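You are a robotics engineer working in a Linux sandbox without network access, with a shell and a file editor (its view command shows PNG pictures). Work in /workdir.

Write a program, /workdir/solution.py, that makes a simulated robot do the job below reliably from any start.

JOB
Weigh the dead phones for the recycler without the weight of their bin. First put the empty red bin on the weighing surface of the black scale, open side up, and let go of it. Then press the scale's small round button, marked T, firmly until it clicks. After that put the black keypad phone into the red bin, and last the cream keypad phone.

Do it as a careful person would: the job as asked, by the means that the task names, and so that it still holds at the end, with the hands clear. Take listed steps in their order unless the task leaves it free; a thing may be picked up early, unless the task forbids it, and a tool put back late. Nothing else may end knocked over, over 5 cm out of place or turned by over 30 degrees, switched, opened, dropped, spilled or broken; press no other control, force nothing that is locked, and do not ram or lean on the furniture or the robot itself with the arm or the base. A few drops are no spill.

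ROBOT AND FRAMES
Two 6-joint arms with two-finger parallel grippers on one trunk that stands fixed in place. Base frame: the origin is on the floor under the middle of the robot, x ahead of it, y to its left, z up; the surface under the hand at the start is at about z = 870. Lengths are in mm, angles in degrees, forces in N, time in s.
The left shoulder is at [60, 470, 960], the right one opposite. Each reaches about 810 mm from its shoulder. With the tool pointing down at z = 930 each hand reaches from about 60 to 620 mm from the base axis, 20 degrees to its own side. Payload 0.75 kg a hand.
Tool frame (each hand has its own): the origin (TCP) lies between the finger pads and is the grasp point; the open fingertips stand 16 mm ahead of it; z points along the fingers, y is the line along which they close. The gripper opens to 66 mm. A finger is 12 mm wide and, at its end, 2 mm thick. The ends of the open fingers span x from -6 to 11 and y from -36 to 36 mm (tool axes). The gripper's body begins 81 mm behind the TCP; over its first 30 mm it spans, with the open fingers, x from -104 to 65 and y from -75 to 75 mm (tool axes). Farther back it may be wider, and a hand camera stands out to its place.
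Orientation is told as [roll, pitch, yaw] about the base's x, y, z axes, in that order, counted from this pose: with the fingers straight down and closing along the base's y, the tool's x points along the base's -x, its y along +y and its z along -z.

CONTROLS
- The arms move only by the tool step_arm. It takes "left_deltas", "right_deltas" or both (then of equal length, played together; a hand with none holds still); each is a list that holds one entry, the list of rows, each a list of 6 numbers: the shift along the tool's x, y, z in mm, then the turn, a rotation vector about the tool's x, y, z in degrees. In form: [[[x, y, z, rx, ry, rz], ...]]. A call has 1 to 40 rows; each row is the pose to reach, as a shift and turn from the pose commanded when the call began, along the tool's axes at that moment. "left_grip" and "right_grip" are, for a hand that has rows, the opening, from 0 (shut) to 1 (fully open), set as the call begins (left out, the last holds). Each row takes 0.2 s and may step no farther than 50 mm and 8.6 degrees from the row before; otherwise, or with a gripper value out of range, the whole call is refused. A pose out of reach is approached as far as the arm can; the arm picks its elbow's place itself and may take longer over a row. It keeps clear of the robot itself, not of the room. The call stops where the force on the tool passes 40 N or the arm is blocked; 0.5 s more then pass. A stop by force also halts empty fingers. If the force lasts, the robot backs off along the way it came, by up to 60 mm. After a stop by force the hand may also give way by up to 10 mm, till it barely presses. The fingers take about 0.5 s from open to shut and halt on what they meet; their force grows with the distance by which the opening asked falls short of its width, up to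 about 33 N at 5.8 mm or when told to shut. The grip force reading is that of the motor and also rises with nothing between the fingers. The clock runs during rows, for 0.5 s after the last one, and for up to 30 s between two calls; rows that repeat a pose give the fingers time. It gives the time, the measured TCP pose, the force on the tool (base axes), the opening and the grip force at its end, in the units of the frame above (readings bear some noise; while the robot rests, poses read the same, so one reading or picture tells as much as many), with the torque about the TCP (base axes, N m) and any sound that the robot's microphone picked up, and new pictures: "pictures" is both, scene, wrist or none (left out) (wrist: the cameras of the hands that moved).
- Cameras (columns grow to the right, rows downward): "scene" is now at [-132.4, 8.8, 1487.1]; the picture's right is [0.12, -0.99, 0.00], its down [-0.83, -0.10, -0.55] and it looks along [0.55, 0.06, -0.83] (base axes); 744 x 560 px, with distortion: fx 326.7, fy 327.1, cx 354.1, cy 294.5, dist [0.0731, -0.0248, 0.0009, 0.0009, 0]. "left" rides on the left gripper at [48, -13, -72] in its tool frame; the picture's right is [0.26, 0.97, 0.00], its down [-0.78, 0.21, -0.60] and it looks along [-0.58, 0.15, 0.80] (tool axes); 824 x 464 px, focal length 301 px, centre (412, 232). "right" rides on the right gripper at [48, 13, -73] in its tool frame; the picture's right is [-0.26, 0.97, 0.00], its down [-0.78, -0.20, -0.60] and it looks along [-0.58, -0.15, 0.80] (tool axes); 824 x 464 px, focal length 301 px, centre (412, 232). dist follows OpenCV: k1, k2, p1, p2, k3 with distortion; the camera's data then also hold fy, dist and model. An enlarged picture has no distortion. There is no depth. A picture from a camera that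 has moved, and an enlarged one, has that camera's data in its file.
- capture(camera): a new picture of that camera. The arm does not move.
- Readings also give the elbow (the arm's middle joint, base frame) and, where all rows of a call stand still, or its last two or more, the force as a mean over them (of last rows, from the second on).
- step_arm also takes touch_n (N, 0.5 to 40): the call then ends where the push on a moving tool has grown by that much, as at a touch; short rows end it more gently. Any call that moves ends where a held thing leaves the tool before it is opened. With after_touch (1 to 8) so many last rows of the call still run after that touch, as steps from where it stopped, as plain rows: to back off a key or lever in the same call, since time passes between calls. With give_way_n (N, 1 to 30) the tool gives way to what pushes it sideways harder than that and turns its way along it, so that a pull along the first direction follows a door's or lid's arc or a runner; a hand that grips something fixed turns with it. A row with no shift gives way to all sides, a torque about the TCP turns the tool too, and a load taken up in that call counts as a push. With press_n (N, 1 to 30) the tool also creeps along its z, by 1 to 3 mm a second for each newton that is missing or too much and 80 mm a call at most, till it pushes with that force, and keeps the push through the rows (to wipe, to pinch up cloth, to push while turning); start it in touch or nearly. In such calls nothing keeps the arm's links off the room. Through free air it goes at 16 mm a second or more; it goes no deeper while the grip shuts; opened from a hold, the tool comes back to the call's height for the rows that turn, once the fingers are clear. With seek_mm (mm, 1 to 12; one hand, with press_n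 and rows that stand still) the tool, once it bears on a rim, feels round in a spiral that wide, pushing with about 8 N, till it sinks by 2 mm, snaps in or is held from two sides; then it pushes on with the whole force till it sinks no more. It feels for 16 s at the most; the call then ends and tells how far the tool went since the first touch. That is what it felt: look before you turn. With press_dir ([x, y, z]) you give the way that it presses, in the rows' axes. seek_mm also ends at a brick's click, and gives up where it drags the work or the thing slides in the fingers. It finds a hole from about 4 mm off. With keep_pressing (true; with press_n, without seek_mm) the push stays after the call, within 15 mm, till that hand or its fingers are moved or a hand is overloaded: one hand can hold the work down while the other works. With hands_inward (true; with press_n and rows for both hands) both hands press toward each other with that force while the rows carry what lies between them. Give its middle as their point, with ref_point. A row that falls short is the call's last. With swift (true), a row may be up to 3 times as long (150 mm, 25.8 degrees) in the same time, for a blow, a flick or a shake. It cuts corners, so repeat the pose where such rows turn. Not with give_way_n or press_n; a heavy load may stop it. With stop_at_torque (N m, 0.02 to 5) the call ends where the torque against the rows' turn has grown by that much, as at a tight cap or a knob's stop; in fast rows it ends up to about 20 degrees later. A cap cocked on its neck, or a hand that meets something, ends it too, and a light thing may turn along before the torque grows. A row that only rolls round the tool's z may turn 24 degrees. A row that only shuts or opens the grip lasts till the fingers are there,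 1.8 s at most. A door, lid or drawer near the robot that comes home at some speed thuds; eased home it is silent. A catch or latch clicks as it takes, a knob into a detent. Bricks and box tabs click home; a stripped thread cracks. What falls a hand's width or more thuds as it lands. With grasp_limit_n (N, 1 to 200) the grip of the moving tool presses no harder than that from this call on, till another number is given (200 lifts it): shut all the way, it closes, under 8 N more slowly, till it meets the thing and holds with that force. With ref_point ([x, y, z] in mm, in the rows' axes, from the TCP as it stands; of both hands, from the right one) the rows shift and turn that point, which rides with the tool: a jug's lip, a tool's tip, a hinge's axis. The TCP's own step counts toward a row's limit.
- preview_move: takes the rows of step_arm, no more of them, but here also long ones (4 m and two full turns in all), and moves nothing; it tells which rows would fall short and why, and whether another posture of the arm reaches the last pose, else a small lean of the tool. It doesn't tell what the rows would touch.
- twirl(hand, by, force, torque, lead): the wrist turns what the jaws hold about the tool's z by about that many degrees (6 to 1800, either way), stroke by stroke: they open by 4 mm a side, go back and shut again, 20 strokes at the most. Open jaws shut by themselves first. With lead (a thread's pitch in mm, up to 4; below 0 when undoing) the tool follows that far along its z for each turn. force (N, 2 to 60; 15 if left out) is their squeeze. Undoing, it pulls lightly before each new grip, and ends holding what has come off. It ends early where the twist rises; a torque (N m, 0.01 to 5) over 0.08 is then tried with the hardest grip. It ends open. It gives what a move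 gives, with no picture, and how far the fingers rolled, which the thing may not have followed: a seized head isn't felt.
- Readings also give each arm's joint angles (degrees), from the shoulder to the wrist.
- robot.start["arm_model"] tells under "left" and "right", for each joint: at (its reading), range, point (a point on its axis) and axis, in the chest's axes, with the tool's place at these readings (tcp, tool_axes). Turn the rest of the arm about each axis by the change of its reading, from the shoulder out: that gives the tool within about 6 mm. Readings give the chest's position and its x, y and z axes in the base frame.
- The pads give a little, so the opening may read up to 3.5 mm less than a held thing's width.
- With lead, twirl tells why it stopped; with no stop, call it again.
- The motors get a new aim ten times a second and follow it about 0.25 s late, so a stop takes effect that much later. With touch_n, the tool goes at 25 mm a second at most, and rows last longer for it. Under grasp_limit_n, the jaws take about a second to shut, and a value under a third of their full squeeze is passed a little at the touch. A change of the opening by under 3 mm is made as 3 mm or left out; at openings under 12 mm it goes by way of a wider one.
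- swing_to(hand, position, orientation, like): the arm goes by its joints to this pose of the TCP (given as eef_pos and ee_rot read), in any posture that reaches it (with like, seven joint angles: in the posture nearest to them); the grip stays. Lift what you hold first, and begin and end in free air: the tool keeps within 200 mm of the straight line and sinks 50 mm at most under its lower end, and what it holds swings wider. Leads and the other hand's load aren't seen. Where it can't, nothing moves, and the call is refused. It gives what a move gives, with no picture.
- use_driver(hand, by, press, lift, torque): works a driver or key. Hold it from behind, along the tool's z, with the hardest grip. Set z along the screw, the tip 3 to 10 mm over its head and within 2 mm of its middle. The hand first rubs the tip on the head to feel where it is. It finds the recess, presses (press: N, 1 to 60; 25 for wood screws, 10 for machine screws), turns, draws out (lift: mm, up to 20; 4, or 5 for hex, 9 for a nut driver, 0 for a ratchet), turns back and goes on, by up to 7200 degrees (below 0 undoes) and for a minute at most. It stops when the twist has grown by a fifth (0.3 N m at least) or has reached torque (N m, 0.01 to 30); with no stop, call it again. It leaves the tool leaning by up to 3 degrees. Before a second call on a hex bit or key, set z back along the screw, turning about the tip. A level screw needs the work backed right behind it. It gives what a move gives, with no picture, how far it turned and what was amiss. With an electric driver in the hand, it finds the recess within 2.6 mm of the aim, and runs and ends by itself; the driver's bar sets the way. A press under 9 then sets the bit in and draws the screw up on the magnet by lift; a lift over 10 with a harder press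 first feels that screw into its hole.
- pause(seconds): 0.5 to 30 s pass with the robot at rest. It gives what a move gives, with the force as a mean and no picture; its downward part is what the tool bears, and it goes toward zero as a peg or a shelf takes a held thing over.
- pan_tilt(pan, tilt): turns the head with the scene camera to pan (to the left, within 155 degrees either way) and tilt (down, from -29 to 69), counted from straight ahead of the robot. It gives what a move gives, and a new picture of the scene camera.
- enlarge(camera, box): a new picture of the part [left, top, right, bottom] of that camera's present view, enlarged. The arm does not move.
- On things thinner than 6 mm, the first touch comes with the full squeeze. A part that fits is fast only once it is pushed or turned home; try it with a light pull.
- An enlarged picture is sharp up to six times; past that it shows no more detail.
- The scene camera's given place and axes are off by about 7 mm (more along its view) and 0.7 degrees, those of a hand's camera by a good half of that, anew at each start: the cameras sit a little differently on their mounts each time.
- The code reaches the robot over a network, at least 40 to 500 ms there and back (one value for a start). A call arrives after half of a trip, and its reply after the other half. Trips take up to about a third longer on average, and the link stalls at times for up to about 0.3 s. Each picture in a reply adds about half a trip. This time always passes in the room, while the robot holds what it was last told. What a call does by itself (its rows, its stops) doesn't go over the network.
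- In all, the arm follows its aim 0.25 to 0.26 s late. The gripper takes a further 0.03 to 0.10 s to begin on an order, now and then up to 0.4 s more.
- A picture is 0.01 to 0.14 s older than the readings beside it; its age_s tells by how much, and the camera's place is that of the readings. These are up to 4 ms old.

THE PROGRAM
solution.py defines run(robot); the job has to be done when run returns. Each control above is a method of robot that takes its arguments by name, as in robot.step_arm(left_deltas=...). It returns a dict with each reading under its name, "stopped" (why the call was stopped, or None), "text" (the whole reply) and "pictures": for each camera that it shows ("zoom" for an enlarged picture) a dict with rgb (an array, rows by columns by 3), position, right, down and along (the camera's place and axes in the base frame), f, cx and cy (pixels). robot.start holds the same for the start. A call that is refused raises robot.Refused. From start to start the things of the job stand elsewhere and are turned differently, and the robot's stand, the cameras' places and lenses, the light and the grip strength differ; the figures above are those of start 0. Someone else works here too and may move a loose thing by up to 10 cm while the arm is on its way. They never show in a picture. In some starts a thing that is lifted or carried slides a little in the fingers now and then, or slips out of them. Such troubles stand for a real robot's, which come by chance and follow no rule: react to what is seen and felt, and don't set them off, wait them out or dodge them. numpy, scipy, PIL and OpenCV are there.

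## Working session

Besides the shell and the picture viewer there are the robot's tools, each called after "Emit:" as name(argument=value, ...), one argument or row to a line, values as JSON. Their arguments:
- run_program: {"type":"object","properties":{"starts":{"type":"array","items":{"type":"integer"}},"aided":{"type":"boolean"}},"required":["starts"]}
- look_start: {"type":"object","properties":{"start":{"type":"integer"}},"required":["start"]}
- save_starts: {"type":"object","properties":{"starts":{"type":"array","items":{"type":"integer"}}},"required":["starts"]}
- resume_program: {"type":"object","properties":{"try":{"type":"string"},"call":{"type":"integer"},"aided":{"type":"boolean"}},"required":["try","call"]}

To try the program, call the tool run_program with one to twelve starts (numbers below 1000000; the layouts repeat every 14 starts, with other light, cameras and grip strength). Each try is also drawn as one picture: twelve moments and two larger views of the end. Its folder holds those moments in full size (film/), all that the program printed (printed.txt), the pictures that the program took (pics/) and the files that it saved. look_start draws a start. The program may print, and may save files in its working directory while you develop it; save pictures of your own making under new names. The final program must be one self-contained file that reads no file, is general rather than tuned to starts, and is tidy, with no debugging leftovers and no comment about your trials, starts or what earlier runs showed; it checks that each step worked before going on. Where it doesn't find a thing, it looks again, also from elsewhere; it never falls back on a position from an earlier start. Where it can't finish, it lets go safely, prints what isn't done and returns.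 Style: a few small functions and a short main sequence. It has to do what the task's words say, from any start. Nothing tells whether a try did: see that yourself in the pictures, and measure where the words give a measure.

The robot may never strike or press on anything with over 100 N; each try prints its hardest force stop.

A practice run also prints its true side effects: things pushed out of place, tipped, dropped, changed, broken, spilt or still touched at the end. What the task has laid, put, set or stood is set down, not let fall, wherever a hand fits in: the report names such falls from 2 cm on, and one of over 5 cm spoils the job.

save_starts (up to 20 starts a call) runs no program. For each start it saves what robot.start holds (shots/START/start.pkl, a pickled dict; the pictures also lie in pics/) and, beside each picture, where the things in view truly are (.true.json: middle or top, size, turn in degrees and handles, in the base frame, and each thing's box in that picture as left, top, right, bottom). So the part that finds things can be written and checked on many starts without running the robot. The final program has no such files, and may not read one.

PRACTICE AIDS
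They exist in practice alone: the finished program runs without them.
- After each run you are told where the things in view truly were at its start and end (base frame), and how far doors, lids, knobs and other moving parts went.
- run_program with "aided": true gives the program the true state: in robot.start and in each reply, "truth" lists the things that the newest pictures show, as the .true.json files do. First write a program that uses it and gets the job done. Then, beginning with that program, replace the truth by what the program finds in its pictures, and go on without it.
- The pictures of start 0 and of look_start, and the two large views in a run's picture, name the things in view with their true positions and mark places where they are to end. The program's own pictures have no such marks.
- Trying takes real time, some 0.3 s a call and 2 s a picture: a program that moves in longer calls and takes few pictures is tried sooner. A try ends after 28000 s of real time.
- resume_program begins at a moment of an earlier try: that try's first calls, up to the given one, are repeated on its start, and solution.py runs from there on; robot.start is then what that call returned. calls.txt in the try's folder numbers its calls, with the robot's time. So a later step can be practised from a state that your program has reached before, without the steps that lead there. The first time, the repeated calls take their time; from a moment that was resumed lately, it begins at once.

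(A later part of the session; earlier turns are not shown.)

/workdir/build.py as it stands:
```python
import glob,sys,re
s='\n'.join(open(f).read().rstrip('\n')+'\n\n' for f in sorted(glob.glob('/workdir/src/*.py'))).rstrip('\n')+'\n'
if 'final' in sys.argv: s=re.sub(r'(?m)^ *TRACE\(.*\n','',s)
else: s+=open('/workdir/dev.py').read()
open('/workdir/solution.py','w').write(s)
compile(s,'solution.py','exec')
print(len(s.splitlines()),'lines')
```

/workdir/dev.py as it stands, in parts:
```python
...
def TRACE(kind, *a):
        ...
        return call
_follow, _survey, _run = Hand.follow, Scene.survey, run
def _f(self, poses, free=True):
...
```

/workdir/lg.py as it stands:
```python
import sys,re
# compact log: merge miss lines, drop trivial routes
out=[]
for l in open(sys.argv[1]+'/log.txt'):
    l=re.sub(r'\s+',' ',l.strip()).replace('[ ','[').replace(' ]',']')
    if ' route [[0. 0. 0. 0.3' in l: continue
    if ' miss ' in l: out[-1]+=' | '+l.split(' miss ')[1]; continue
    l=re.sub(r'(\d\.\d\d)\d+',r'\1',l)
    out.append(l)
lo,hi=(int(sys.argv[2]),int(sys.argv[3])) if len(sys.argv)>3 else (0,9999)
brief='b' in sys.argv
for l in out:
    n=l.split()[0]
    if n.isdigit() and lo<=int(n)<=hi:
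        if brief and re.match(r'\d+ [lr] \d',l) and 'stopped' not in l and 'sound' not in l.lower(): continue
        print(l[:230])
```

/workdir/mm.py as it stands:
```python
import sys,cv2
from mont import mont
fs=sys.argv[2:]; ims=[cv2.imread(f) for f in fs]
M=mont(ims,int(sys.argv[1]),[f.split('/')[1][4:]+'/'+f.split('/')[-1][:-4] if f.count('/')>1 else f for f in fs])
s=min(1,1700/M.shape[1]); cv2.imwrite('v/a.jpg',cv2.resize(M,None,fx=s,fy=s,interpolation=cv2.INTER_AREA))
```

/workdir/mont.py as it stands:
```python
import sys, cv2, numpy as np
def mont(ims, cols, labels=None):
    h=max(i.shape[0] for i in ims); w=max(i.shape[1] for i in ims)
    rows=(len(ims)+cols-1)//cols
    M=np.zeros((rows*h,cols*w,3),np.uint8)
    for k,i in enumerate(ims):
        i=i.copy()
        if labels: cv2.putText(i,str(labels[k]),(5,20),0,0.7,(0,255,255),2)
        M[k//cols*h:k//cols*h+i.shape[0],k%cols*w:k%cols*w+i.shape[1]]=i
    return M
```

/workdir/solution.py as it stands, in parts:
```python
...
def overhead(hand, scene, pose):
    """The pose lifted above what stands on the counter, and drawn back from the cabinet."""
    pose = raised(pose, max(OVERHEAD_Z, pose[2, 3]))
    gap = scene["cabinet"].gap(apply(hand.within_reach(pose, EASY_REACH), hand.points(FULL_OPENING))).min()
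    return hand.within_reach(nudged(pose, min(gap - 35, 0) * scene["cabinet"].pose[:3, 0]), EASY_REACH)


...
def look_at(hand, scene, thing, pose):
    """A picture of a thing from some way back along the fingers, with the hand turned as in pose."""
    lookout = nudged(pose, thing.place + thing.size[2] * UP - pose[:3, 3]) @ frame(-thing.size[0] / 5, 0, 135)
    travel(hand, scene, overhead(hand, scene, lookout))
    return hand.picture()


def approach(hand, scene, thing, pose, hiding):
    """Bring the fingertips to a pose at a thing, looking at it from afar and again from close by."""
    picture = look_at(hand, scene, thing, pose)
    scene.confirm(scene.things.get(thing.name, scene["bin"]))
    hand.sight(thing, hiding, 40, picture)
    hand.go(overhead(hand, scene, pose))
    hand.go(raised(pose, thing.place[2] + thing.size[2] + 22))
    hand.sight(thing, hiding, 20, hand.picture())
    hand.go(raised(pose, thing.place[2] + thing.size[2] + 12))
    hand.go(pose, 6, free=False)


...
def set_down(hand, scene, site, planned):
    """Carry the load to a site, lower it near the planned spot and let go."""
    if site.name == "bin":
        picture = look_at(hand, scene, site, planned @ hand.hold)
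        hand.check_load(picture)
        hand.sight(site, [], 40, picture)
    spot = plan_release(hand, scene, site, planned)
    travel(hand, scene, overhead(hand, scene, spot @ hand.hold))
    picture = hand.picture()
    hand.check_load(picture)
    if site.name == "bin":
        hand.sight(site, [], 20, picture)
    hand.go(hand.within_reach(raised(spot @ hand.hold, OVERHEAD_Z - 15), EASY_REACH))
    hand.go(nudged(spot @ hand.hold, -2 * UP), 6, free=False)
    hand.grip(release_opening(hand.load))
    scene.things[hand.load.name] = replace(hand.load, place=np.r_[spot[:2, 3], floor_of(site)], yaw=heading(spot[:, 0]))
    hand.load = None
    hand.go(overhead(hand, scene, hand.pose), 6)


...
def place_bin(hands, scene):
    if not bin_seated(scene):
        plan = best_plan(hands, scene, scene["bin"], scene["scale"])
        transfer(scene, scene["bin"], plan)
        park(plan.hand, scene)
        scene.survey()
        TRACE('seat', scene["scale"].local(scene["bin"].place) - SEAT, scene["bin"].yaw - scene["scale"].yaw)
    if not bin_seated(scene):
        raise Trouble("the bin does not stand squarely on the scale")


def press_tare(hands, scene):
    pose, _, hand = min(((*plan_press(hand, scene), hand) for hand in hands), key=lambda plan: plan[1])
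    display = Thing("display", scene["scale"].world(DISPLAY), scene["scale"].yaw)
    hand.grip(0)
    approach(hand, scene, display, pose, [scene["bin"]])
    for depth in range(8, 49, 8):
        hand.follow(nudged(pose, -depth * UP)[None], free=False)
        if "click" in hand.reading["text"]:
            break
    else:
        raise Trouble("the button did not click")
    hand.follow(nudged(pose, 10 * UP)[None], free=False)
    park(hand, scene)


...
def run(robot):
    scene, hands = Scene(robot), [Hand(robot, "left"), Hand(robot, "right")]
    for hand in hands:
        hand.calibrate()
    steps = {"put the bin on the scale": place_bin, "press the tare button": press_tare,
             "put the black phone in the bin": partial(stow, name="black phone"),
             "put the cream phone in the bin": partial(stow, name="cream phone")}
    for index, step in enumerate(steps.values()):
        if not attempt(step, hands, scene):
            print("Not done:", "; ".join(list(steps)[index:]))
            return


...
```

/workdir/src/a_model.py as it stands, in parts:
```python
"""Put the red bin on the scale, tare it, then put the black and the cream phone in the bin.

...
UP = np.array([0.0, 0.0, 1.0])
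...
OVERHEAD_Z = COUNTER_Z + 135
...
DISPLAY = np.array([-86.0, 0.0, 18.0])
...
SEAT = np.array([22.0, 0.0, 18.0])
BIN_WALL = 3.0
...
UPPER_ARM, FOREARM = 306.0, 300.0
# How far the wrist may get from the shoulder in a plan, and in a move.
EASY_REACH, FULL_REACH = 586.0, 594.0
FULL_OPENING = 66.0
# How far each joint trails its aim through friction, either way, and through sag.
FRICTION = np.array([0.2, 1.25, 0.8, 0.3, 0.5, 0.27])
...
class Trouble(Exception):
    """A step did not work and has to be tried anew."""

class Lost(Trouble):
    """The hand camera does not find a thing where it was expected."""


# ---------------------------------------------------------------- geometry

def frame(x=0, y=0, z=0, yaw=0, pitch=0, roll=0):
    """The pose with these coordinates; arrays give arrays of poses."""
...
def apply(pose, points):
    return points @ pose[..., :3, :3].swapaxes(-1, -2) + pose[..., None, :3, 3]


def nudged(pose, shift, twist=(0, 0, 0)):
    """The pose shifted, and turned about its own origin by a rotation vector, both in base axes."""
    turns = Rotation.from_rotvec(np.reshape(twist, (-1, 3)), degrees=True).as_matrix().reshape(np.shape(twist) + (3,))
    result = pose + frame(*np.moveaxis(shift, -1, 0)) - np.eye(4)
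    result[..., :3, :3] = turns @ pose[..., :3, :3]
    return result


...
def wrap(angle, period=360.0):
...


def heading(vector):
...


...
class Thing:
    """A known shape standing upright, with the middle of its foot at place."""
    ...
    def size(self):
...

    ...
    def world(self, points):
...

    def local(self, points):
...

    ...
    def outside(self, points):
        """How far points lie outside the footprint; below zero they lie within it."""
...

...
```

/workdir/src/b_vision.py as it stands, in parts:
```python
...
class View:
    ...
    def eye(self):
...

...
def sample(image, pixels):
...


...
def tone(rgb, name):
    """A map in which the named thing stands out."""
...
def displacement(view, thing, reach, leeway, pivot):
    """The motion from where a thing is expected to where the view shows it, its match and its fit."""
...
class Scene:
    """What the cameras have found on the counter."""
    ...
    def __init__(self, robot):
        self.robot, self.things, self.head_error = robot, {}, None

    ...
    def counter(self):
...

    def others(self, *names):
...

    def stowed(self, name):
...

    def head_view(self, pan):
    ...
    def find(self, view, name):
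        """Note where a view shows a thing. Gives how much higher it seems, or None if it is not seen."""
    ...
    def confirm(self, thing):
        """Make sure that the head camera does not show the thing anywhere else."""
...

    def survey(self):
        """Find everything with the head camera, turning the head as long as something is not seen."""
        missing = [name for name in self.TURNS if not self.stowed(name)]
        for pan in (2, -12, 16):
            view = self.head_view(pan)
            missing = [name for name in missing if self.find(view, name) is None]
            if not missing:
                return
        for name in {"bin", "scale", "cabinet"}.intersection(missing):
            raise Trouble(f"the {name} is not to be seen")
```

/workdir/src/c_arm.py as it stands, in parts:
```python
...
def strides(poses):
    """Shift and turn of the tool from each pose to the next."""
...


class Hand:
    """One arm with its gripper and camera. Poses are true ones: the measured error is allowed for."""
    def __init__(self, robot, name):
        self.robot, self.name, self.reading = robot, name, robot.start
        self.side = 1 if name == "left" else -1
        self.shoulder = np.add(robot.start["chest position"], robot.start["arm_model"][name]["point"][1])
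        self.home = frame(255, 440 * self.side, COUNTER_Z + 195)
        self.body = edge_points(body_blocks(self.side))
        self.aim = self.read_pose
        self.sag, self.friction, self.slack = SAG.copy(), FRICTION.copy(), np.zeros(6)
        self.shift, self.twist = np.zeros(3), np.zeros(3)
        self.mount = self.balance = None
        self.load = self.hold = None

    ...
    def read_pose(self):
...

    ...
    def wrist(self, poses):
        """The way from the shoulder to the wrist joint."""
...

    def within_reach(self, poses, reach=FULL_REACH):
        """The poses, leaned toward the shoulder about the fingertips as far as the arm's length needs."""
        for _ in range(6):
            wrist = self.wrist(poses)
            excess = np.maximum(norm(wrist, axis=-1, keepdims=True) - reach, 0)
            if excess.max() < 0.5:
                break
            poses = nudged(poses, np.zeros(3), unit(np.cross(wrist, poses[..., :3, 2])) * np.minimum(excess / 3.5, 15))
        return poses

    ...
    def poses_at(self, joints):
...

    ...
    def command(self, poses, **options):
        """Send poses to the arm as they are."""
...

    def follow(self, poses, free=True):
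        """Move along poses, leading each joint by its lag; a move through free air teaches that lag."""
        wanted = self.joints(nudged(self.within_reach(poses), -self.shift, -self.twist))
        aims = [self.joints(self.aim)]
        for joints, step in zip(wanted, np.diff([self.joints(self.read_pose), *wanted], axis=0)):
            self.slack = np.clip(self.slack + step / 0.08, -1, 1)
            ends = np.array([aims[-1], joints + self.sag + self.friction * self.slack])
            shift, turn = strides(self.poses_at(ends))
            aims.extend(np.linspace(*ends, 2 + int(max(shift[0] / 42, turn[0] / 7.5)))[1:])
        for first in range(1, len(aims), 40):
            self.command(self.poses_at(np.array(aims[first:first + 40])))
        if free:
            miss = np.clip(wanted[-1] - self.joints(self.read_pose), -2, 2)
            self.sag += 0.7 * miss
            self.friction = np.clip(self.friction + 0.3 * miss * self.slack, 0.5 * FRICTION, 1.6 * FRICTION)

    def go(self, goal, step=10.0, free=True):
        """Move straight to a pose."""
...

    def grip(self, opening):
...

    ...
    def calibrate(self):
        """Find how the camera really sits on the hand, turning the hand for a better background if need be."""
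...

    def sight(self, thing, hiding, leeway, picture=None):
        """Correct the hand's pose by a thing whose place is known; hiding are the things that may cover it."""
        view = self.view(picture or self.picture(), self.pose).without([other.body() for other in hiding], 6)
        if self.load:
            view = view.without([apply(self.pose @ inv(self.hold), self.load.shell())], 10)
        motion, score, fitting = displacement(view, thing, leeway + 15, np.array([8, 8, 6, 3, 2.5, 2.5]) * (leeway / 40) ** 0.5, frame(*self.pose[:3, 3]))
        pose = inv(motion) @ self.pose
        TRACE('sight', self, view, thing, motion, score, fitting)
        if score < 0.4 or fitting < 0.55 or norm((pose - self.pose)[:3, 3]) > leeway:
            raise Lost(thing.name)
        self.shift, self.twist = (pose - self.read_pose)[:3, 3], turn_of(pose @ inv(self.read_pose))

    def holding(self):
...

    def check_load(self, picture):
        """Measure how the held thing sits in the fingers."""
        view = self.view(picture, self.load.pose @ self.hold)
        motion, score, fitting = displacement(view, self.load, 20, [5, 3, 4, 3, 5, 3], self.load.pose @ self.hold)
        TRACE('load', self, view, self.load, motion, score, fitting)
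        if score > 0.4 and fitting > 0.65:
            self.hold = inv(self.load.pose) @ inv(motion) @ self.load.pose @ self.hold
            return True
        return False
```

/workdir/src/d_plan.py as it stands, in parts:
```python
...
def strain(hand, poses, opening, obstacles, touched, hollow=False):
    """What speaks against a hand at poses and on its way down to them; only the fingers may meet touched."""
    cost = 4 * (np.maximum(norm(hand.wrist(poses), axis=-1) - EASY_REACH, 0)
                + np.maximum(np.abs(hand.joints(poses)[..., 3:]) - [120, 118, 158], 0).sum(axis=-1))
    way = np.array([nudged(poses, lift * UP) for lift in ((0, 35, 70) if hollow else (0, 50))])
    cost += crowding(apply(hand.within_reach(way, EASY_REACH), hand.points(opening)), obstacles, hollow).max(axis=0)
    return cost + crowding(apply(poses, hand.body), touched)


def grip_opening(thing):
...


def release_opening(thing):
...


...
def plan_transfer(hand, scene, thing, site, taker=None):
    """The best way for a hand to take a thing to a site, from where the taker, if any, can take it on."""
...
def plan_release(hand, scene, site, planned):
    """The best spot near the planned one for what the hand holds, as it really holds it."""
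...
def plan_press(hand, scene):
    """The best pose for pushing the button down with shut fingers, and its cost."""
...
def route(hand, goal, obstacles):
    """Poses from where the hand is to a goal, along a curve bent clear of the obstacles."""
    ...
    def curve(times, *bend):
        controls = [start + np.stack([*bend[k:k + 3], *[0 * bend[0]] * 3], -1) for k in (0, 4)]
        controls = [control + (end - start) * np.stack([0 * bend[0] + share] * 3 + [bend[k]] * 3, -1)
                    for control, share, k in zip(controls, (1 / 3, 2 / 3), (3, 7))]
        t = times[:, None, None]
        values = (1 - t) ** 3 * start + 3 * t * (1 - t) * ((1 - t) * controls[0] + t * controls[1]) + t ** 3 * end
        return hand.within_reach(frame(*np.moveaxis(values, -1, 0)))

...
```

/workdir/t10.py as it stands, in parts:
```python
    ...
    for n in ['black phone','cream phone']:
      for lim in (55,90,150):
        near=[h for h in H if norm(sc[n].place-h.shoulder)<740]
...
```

View /workdir/runs/007_start2/film.png

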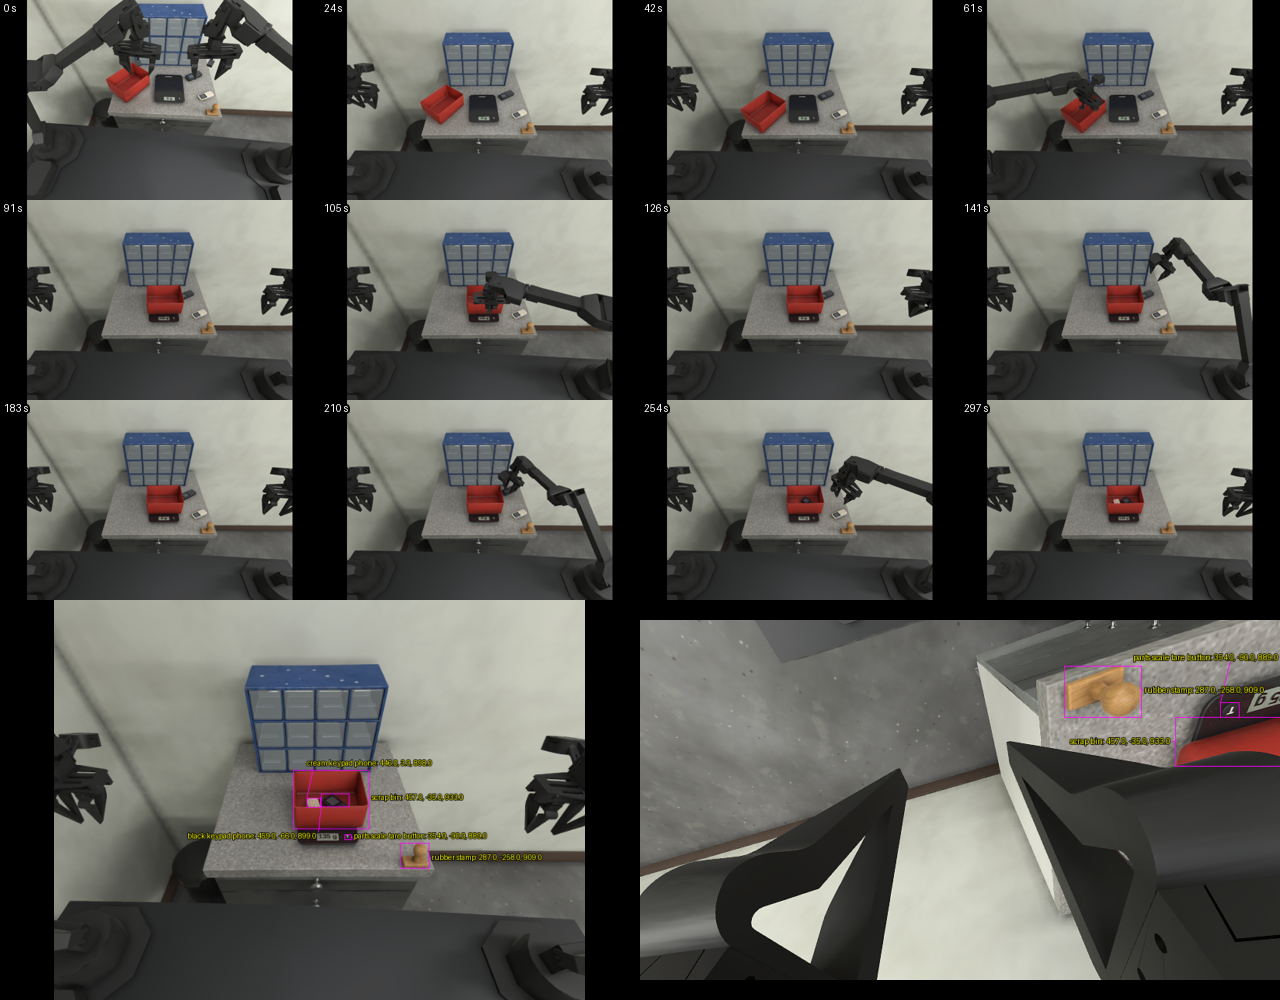

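```bash
cd /workdir; R=runs/007_start2; python lg.py $R 10 35 b; python mm.py 2 $R/o052* $R/o068* $R/o073* $R/o100_s* $R/o108* $R/o136*
```

```text
11 confirm bin [-0.1 0. 0.] 0.87
11 sight left bin moved [-14.7 20.1 -3.1 4.2 3.9 2.5] score 0.86 fit 1.00 prior [0. 0. 0.] [0. 0. 0.]
14 sight left bin moved [-39.9 22.7 -3.9 -9. 1. 0.7] score 0.62 fit 0.17 prior [12.2 -3.8 1.5] [1.8 -4.2 -4.1]
18 SURVEY {'bin': (387, 179, 870, 54), 'scale': (450, -35, 870, 2), 'cabin': (754, 6, 870, 2), 'stamp': (299, -263, 870, 18), 'black': (573, -190, 870, 124), 'cream': (411, -245, 870, 119)}
18 PLAN bin left 7 hold [-72. -0. 50. -90. -15.5 0.] scale [22. 0. 18. 0. 0. 0.]
23 confirm bin [-0.2 0. 0.] 0.86
23 sight left bin moved [1.3 2.3 0.9 -0.2 0.5 0.2] score 0.89 fit 1.00 prior [12.2 -3.8 1.5] [1.8 -4.2 -4.1]
26 sight left bin moved [-0.5 5.1 3.3 0.9 -0.6 0.4] score 0.81 fit 0.93 prior [11.4 -7.3 0.3] [2.1 -4.7 -3.9]
31 load left bin moved [-3.6 -0.2 -1.6 0.1 1.4 -0.3] score 0.26 fit 0.73 prior [14.9 -7.8 -2.2] [1.3 -4.7 -4.8]
32 release [0.1 0.3 -88.1 -9.9 13.2] 0.62
34 load left bin moved [-3.9 0. -1.9 0.2 1.6 -0.3] score 0.24 fit 0.73 prior [14.9 -7.8 -2.2] [1.3 -4.7 -4.8]
```

View /workdir/v/a.jpg

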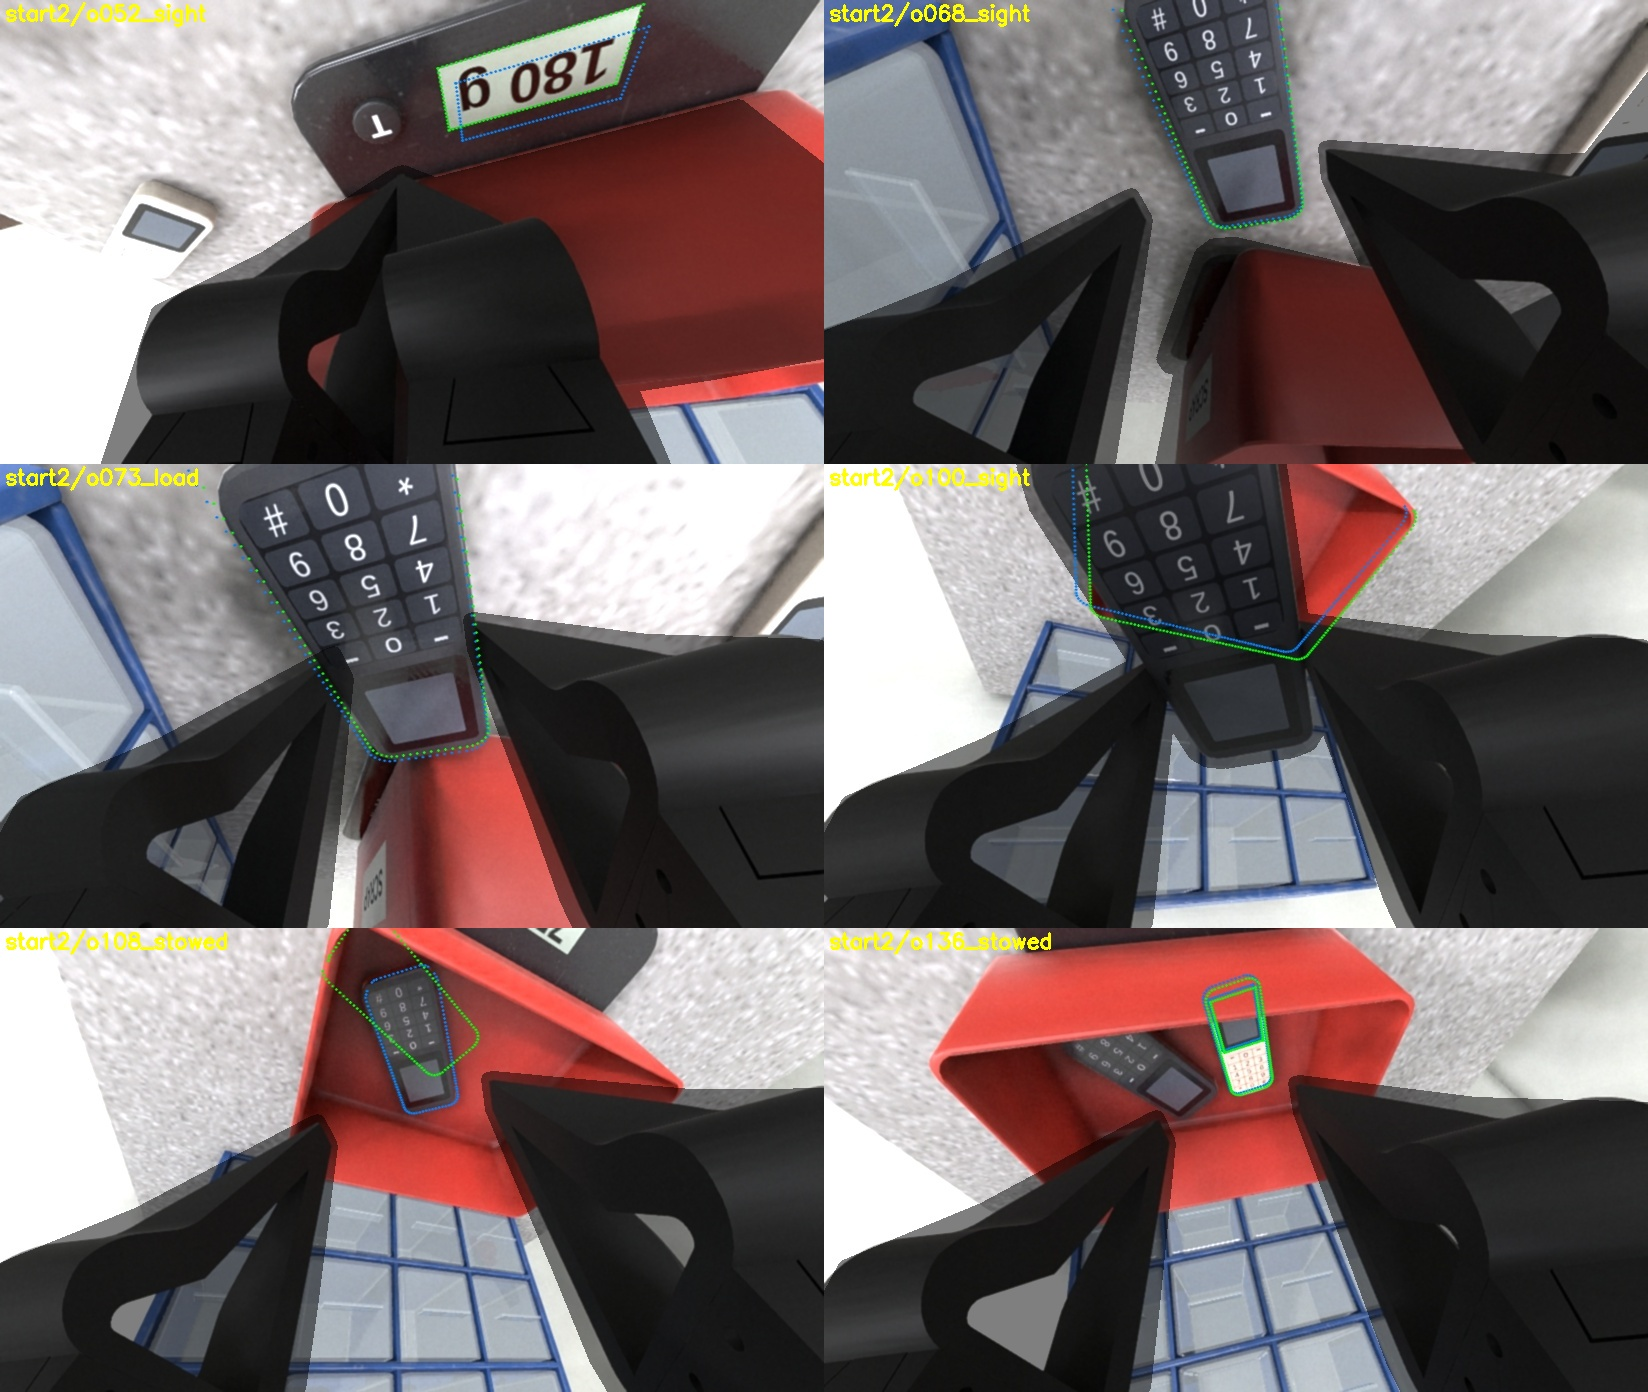

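```bash
cd /workdir; R=runs/007_start2; python mm.py 2 $R/o102_s* $R/o128_s* $R/o130_s* $R/o125*
```

```text
(no output)
```

View /workdir/v/a.jpg

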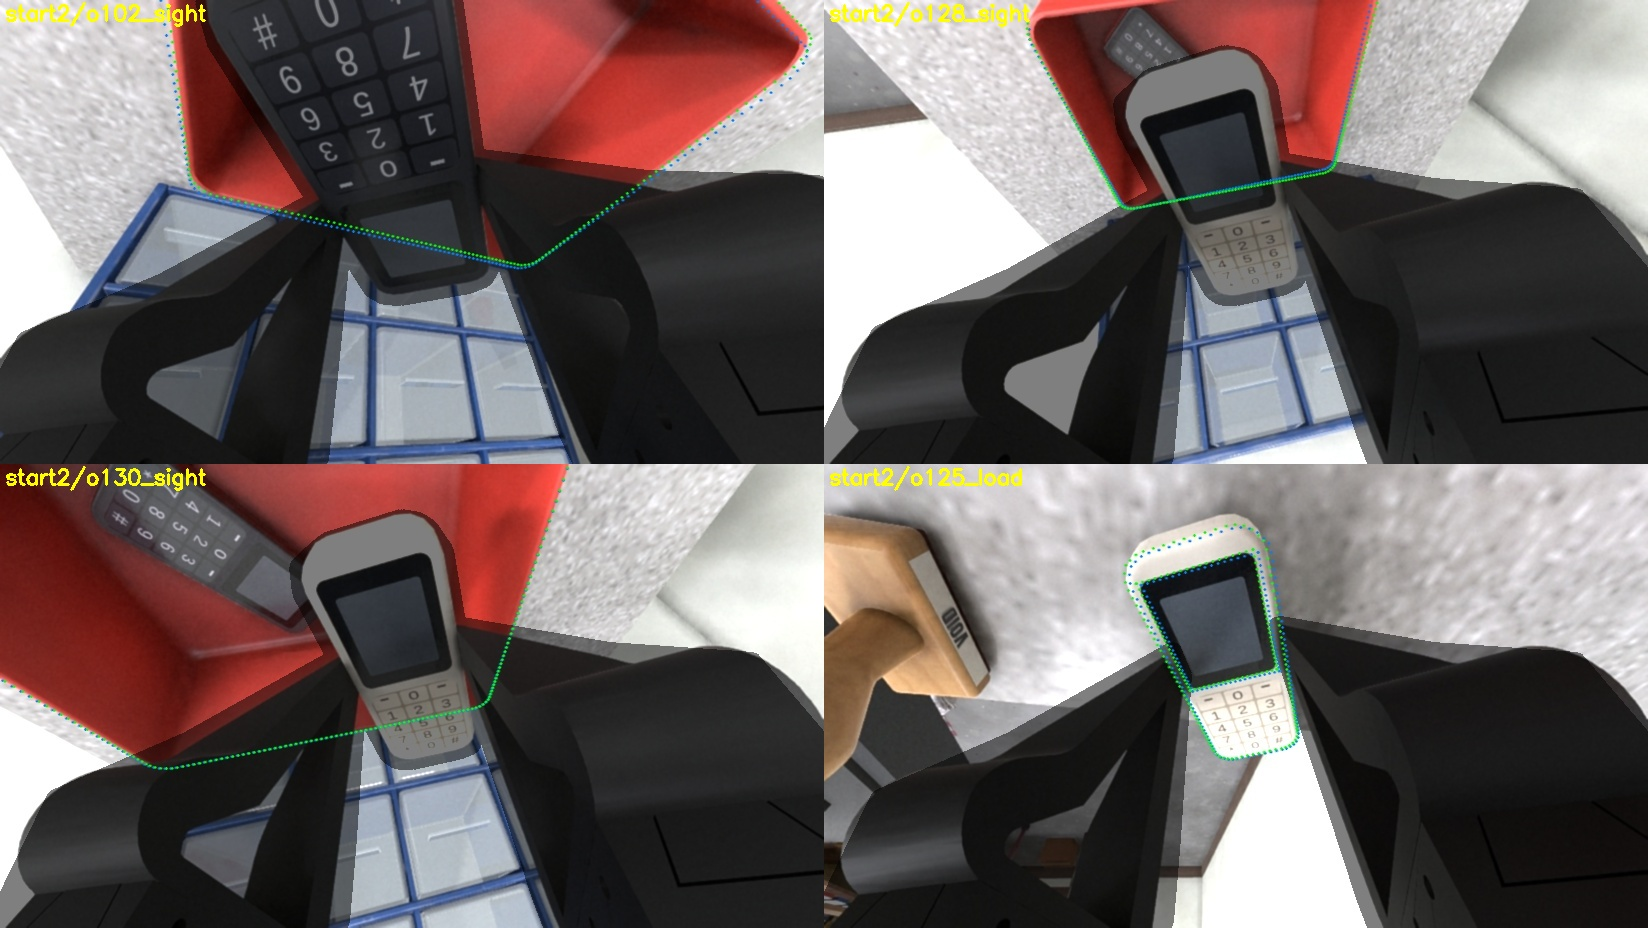

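```bash
cd /workdir; python - <<'EOF'
p='/workdir/src/a_model.py'; s=open(p).read()
s=s.replace('''# How far the wrist may get from the shoulder in a plan, and in a move.
EASY_REACH, FULL_REACH = 586.0, 594.0
''','''# How far the wrist may get from the shoulder, and how much of that is left unused where it can be.
REACH, SPARE_REACH = 584.0, 14.0
''')
s=s.replace('''class Lost(Trouble):
    """The hand camera does not find a thing where it was expected."""


''','')
open(p,'w').write(s)

p='/workdir/src/c_arm.py'; s=open(p).read()
s=s.replace("        self.aim = self.read_pose\n        self.sag","        self.aim, self.reach = self.read_pose, REACH\n        self.sag")
s=s.replace("def within_reach(self, poses, reach=FULL_REACH):","def within_reach(self, poses, spare=0.0):").replace("keepdims=True) - reach, 0)","keepdims=True) - self.reach + spare, 0)")
old=s[s.index('    def follow('):s.index('    def go(')]
new='''    def lead(self, poses, free):
        """Move along poses, leading each joint by its lag; a move through free air teaches that lag."""
        wanted = self.joints(nudged(self.within_reach(poses), -self.shift, -self.twist))
        aims = [self.joints(self.aim)]
        for joints, step in zip(wanted, np.diff([self.joints(self.read_pose), *wanted], axis=0)):
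            self.slack = np.clip(self.slack + step / 0.08, -1, 1)
            ends = np.array([aims[-1], joints + self.sag + self.friction * self.slack])
            shift, turn = strides(self.poses_at(ends))
            aims.extend(np.linspace(*ends, 2 + int(max(shift[0] / 42, turn[0] / 7.5)))[1:])
        for first in range(1, len(aims), 40):
            self.command(self.poses_at(np.array(aims[first:first + 40])))
        if free:
            miss = np.clip(wanted[-1] - self.joints(self.read_pose), -2, 2)
            self.sag += 0.7 * miss
            self.friction = np.clip(self.friction + 0.3 * miss * self.slack, 0.5 * FRICTION, 1.6 * FRICTION)

    def follow(self, poses, free=True):
        """Move along poses. A stretched arm's friction reads as a high force, so it goes on less stretched."""
        for tries_left in (2, 1, 0):
            try:
                return self.lead(poses, free)
            except Trouble:
                if not tries_left or "force" not in self.reading["stopped"] or norm(self.wrist(self.pose)) < 545:
                    raise
                self.reach = max(self.reach - 6, REACH - 24)
                poses = poses[norm((poses - self.pose)[:, :3, 3], axis=1).argmin():]

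'''
s=s.replace(old,new)
s=s.replace("            raise Lost(thing.name)",'            raise Trouble(f"the {thing.name} is not where it was expected")')
s=s.replace("def sight(self, thing, hiding, leeway, picture=None):","def sight(self, picture, thing, hiding, leeway):").replace("self.view(picture or self.picture(), self.pose)","self.view(picture, self.pose)")
old=s[s.index('    def check_load('):]
new='''    def check_load(self, picture):
        """Make sure that the fingers still hold their load, and see how a phone now sits in them."""
        if not self.holding():
            raise Trouble(f"the {self.load.name} is not in the fingers")
        if self.load.name != "bin":
            pose = self.load.pose @ self.hold
            view = self.view(picture, pose)
            motion, score, fitting = displacement(view, self.load, 20, [5, 3, 4, 3, 5, 3], pose)
            TRACE('load', self, view, self.load, motion, score, fitting)
            if score > 0.35 and fitting > 0.55:
                self.hold = inv(motion @ self.load.pose) @ pose
'''
s=s.replace(old,new)
open(p,'w').write(s)

p='/workdir/src/d_plan.py'; s=open(p).read()
s=s.replace('''    cost = 4 * (np.maximum(norm(hand.wrist(poses), axis=-1) - EASY_REACH, 0)
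                + np.maximum(np.abs(hand.joints(poses)[..., 3:]) - [120, 118, 158], 0).sum(axis=-1))
''','''    excess = norm(hand.wrist(poses), axis=-1) - hand.reach
    cost = (0.5 * np.maximum(excess + SPARE_REACH, 0) + 4 * np.maximum(excess, 0)
            + 4 * np.maximum(np.abs(hand.joints(poses)[..., 3:]) - [120, 118, 158], 0).sum(axis=-1))
''').replace("hand.within_reach(way, EASY_REACH)","hand.within_reach(way)")
s=s.replace("        return hand.within_reach(frame(*np.moveaxis(values, -1, 0)))","        return hand.within_reach(frame(*np.moveaxis(values, -1, 0)), SPARE_REACH)")
open(p,'w').write(s)
EOF
cat > src/e_steps.py <<'EOF'
# ---------------------------------------------------------------- the steps

def raised(pose, height):
    return nudged(pose, (height - pose[2, 3]) * UP)


def overhead(hand, scene, pose):
    """The pose lifted above what stands on the counter, and drawn back from the cabinet."""
    pose = raised(pose, max(OVERHEAD_Z, pose[2, 3]))
    gap = scene["cabinet"].gap(apply(hand.within_reach(pose, SPARE_REACH), hand.points(FULL_OPENING))).min()
    return hand.within_reach(nudged(pose, min(gap - 25, 0) * scene["cabinet"].pose[:3, 0]), SPARE_REACH)


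def travel(hand, scene, goal):
    hand.follow(route(hand, goal, scene.others(hand.load and hand.load.name) + [scene.counter]))


def rise(hand, scene):
    if hand.pose[2, 3] < OVERHEAD_Z - 15:
        hand.go(hand.within_reach(raised(hand.pose, OVERHEAD_Z), SPARE_REACH), 7)


def park(hand, scene):
    rise(hand, scene)
    travel(hand, scene, hand.home)


def look_at(hand, scene, thing, pose):
    """A picture of a thing from some way back along the fingers, with the hand turned as in pose."""
    top = thing.place + thing.size[2] * UP
    lookout = nudged(pose, top - pose[:3, 3]) @ frame(-thing.size[0] / 5, 0, 85 if hand.load else 135)
    travel(hand, scene, overhead(hand, scene, lookout))
    return hand.picture()


def approach(hand, scene, thing, pose, hiding):
    """Bring the fingertips to a pose at a thing, looking at it from afar and again from close by."""
    top = thing.place[2] + thing.size[2]
    picture = look_at(hand, scene, thing, pose)
    scene.confirm(scene.things.get(thing.name, scene["bin"]))
    hand.sight(picture, thing, hiding, 45)
    hand.go(hand.within_reach(raised(pose, OVERHEAD_Z), SPARE_REACH))
    hand.go(raised(pose, top + 22))
    hand.sight(hand.picture(), thing, hiding, 20)
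    hand.go(raised(pose, top + 12))
    hand.go(pose, 6, free=False)


def pick(hand, scene, thing, hold):
    hand.grip(grip_opening(thing))
    approach(hand, scene, thing, thing.pose @ hold, [] if thing.name == "bin" else scene.others(thing.name, "cabinet"))
    hand.grip(0)
    hand.load, hand.hold = thing, inv(thing.pose) @ hand.pose
    hand.go(nudged(hand.pose, 18 * UP), 5)
    hand.check_load(hand.picture())
    rise(hand, scene)


def let_go(hand, scene, place, yaw):
    hand.grip(release_opening(hand.load))
    scene.things[hand.load.name], hand.load = replace(hand.load, place=place, yaw=yaw), None
    rise(hand, scene)


def set_down(hand, scene, site, planned):
    """Carry the load to a site, lower it near the planned spot and let go."""
    if site.name == "bin":
        picture = look_at(hand, scene, site, planned @ hand.hold)
        hand.check_load(picture)
        hand.sight(picture, site, [], 45)
    spot = plan_release(hand, scene, site, planned)
    travel(hand, scene, overhead(hand, scene, spot @ hand.hold))
    picture = hand.picture()
    hand.check_load(picture)
    if site.name == "bin":
        hand.sight(picture, site, [], 20)
    hand.go(hand.within_reach(raised(spot @ hand.hold, OVERHEAD_Z - 15), SPARE_REACH))
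    hand.go(nudged(spot @ hand.hold, -2 * UP), 6, free=False)
    floor = site.place[2] + {"scale": SEAT[2], "bin": BIN_WALL, "counter": 0}[site.name]
    let_go(hand, scene, np.r_[spot[:2, 3], floor], heading(spot[:, 0]))


def transfer(scene, thing, plan):
    TRACE('plan', thing.name, plan)
    pick(plan.hand, scene, thing, plan.hold)
    set_down(plan.hand, scene, plan.site, plan.spot)


def nearest(hands, thing):
    return min(hands, key=lambda hand: norm(thing.place - hand.shoulder))


def best_plan(hands, scene, thing, site, taker=None):
    near = [hand for hand in hands if hand is nearest(hands, thing) or norm(thing.place - hand.shoulder) < 740]
    return min((plan_transfer(hand, scene, thing, site, taker) for hand in near), key=lambda plan: plan.cost)


def bin_seated(scene):
    offset = scene["scale"].local(scene["bin"].place) - SEAT
    return -10 < offset[0] < 18 and abs(offset[1]) < 18 and abs(wrap(scene["bin"].yaw - scene["scale"].yaw, 180)) < 8


def place_bin(hands, scene):
    if not bin_seated(scene):
        plan = best_plan(hands, scene, scene["bin"], scene["scale"])
        transfer(scene, scene["bin"], plan)
        park(plan.hand, scene)
        scene.survey()
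        TRACE('seat', scene["scale"].local(scene["bin"].place) - SEAT, scene["bin"].yaw - scene["scale"].yaw)
    if not bin_seated(scene):
        raise Trouble("the bin does not stand squarely on the scale")


def press_tare(hands, scene):
    pose, _, hand = min(((*plan_press(hand, scene), hand) for hand in hands), key=lambda plan: plan[1])
    hand.grip(0)
    approach(hand, scene, Thing("display", scene["scale"].world(DISPLAY), scene["scale"].yaw), pose, [scene["bin"]])
    for depth in range(8, 49, 8):
        hand.follow(nudged(pose, -depth * UP)[None], free=False)
        if "click" in hand.reading["text"]:
            hand.follow(nudged(pose, 10 * UP)[None], free=False)
            return
    raise Trouble("the button did not click")


def look_for(hand, scene, name):
    """Look for a phone with a hand camera, in the bin and else on the counter."""
    upright = frame(yaw=heading(scene["bin"].place - hand.shoulder))
    picture = look_at(hand, scene, scene["bin"], upright)
    hand.sight(picture, scene["bin"], [], 45)
    view = hand.view(picture, hand.pose)
    if not scene.find_in_bin(view, name) and scene.find(view, name) is None:
        raise Trouble(f"the {name} is not to be seen")


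def stow(hands, scene, name):
    """Put a phone in the bin, by way of a handier place on the counter if no hand can do so at once."""
    if name in scene.unseen or scene.stowed(name):
        look_for(nearest(hands, scene["bin"]), scene, name)
    for limit in (90, 120, np.inf):
        if scene.stowed(name):
            return
        settle(hands, scene)
        plan = best_plan(hands, scene, scene[name], scene["bin"])
        if plan.cost > limit:
            plan = best_plan(hands, scene, scene[name], scene.counter, nearest(hands, scene["bin"]))
        transfer(scene, scene[name], plan)
        if plan.site.name == "bin":
            look_for(plan.hand, scene, name)
    if not scene.stowed(name):
        raise Trouble(f"the {name} is not in the bin")


def settle(hands, scene):
    """Put back what the hands still hold, park them and look at the counter anew."""
    away = [hand for hand in hands if norm(hand.read_pose[:2, 3] - hand.home[:2, 3]) > 60]
    for hand in away:
        if hand.load and hand.holding():
            rise(hand, scene)
            set_down(hand, scene, scene["scale"] if hand.load.name == "bin" else scene.counter, hand.load.pose)
        hand.load = None
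        park(hand, scene)
    if away or not scene.things:
        scene.survey()


def attempt(step, hands, scene):
    for _ in range(5):
        try:
            settle(hands, scene)
            step(hands, scene)
            return True
        except Trouble as trouble:
            print(f"Setback: {trouble}")
    return False


def run(robot):
    scene, hands = Scene(robot), [Hand(robot, "left"), Hand(robot, "right")]
    for hand in hands:
        hand.calibrate()
    steps = {"put the bin on the scale": place_bin, "press the tare button": press_tare,
             "put the black phone in the bin": partial(stow, name="black phone"),
             "put the cream phone in the bin": partial(stow, name="cream phone"), "clear the hands": settle}
    for index, step in enumerate(steps.values()):
        if not attempt(step, hands, scene):
            print("Not done:", "; ".join(list(steps)[index:]))
            return
EOF
python - <<'EOF'
p='/workdir/src/b_vision.py'; s=open(p).read()
s=s.replace("self.robot, self.things, self.head_error = robot, {}, None","self.robot, self.things, self.unseen, self.head_error = robot, {}, [], None")
old=s[s.index('    def survey(self):'):]
new='''    def find_in_bin(self, view, name):
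        """Whether a view from above shows a phone's colour on the floor of the bin."""
        box = self["bin"]
        points = box.world(np.mgrid[-66:67:2, -90:91:2, 14:15].reshape(3, -1).T)
        at_rim = points + (view.eye - points) * (box.size[2] - 14) / (view.eye[2] - points[0, 2])
        pixels = view.pixels(points)[None]
        seen = (sample(view.clear, pixels)[0] > 0.99) & (box.outside(at_rim) < -12)
        rgb = sample(view.rgb, pixels)[0]
        red = tone(rgb, "bin") > 0.3
        bright = rgb[:, 1] > np.median(rgb[red, 0]) if red.any() else red
        patch = points[seen & ~red & (bright == (name == "cream phone"))]
        TRACE('in bin', name, len(patch), seen.sum(), (seen & ~red).sum())
        if len(patch) < 100:
            return False
        middle = np.r_[np.median(patch[:, :2], axis=0), box.place[2] + BIN_WALL]
        if not self.stowed(name) or self[name].outside(middle) > 10:
            self.things[name] = Thing(name, middle, heading(np.linalg.eigh(np.cov(patch[:, :2].T))[1][:, 1]))
        return True

    def survey(self):
        """Find everything with the head camera, turning the head as long as something is not seen."""
        self.unseen = [name for name in self.TURNS if not self.stowed(name)]
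        for pan in (2, -12, 16):
            view = self.head_view(pan)
            self.unseen = [name for name in self.unseen if self.find(view, name) is None]
            if not self.unseen:
                return
        for name in {"bin", "scale", "cabinet"}.intersection(self.unseen):
            raise Trouble(f"the {name} is not to be seen")
'''
s=s.replace(old,new); open(p,'w').write(s)
EOF
sed -i 's/_follow, _survey, _run = Hand.follow/_follow, _survey, _run = Hand.follow/' dev.py
python build.py; sed -i 's/(55,90,150)/(90,120,1e9)/' t10.py; export OMP_NUM_THREADS=1 OPENBLAS_NUM_THREADS=1; (python t10.py 0 1 2 3 4 5 6 > v/p1.txt & python t10.py 7 8 9 10 11 12 13 > v/p2.txt; wait); cat v/p1.txt v/p2.txt | sed 's/  */ /g'
```

```text
1111 lines
0 press right [ 7. -20.4 1.1] 40
 black r 62 hold[ 8 0 4 -22 42 0] cou[-200 150 1 -108 0] [150]
 black l 31 hold[ -5 0 2 -179 5 0] bin[ 0 26 9 -85 -3] [31, 107]
 cream r 21 hold[ -5 0 4 180 39 0] cou[-200 139 0 49 0] [415, 100]
 cream l 80 hold[ -1 0 2 0 -13 0] bin[-9 27 22 -1 -2] [80, 110]
1 press right [ 3. -20.2 1.3] 41
 black r 63 hold[ 3 0 4 -5 40 0] cou[-200 -114 0 141 0] [127]
 black l 40 hold[ 15 0 3 180 -17 0] bin[ 0 31 11 90 -8] [40, 128]
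 cream r 36 hold[ -4 0 2 0 -13 0] cou[-200 -109 1 -41 -1] [110]
 cream l 73 hold[ -8 0 4 0 -38 0] bin[ 22 -37 17 -59 14] [73, 119]
2 press right [ 2. -20.3 1.2] 37
 black r 53 hold[ -2 0 4 180 7 6] bin[ -3 -28 8 12 -2] [53]
 cream r 79 hold[ -2 0 3 -180 17 0] bin[ -9 -20 22 101 3] [79]
3 press left [ 0. -20.2 -1.4] 41
 black r 43 hold[-18 0 4 180 43 0] cou[-199 157 0 51 0] [109]
 black l 23 hold[-1 0 2 0 -4 0] bin[-2 29 6 1 -1] [23]
 cream l 45 hold[ 2 0 3 180 -29 0] bin[ 1 -29 14 101 -13] [45, 118]
4 press right [ 1. -20.2 1.4] 41
 black r 85 hold[ 5 0 7 19 -45 7] cou[-200 147 1 23 -1] [138]
 black l 34 hold[ 1 0 2 0 -7 0] bin[ 1 28 7 -61 -1] [34, 106]
 cream l 40 hold[ 9 0 5 179 -36 -5] cou[-179 206 0 -174 0] [108, 114]
 cream l 84 hold[ -3 0 2 -180 -9 0] bin[ -9 24 23 177 5] [84]
5 press left [ 5. -20.1 -1.5] 40
 black r 60 hold[-25 0 5 1 -45 -1] cou[-197 153 4 57 -1] [165]
 black l 22 hold[-3 0 2 0 -4 0] bin[ 0 23 5 31 -1] [22]
 cream l 44 hold[ 4 0 3 -180 -25 0] bin[ 7 -37 14 119 -14] [44, 168]
6 press right [ 4. -20.3 1.3] 38
 black r 31 hold[14 0 2 -1 10 0] bin[ 0 -29 7 177 -4] [31]
 cream r 63 hold[ -1 0 4 180 -29 0] bin[ 3 28 17 -105 -7] [63]
7 press left [ 0. -20.3 -1.3] 38
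 black r 96 hold[ -2 0 2 -180 4 0] cou[-107 -190 1 139 0] [287]
 black l 61 hold[ -3 0 4 178 -28 -2] bin[ 8 -32 10 129 -7] [61, 307]
 cream l 65 hold[ 7 0 3 180 -16 0] bin[ 1 38 14 -107 -15] [65, 376]
8 press right [ -5. -20. 1.6] 38
 black r 61 hold[ 20 0 4 -178 -17 4] bin[ 4 -27 10 172 -7] [61]
 cream r 38 hold[-12 0 3 11 -19 0] cou[-167 -210 0 115 0] [114, 99]
 cream r 46 hold[ -7 0 4 0 -33 0] bin[ 1 29 14 82 14] [207, 46]
9 press right [ -2. -20.2 1.4] 37
 black r 38 hold[21 0 2 -1 8 0] bin[ 2 -26 7 179 -4] [38]
 cream r 57 hold[ 0 0 4 -3 -17 5] bin[ 8 44 8 38 1] [57]
10 press right [ -3. -20.2 1.4] 40
 black r 71 hold[ 10 0 3 -2 -19 0] bin[ 8 -25 15 54 -4] [71]
 cream r 48 hold[ -1 0 4 -8 -31 0] cou[-200 146 4 63 -6] [99]
 cream l 80 hold[ -9 0 2 180 -8 1] bin[ 5 24 20 125 15] [80, 97]
11 press right [ -2. -20.3 1.3] 40
 black r 83 hold[-11 0 3 175 -23 0] bin[ 10 -24 17 -124 1] [83]
 cream r 4 hold[ -3 0 2 -180 14 0] cou[-113 -209 0 124 0] [95]
 cream r 95 hold[ -3 0 4 0 -32 0] bin[16 5 23 60 3] [95]
12 press right [ 5. -20.5 0.8] 40
 black r 15 hold[ 3 0 2 180 -14 0] cou[ -7 -210 0 -139 0] [107]
 black r 15 hold[ 0 0 3 -180 -15 0] cou[ -7 -207 0 -138 0] [122]
 black r 104 hold[-24 0 3 179 -21 0] bin[ 5 -29 18 -128 13] [104]
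 cream r 0 hold[1 0 2 0 1 0] cou[ -70 -210 0 -74 0] [131]
 cream r 0 hold[0 0 2 0 0 0] cou[ -92 -210 0 -74 0] [135]
 cream r 136 hold[ 16 0 4 0 -30 0] bin[ 16 -17 26 48 -6] [136]
13 press right [ -2. -20.3 1.3] 42
 black r 32 hold[-14 0 4 180 41 0] cou[-200 145 0 51 0] [125]
 black l 80 hold[-18 0 3 179 -15 0] bin[ 3 25 14 125 12] [80, 174]
 cream r 34 hold[ -9 0 4 180 40 0] cou[-199 145 1 52 -1] [132, 134]
 cream l 104 hold[ 1 0 3 0 -28 0] bin[ 10 0 22 -61 -2] [104, 154]
```

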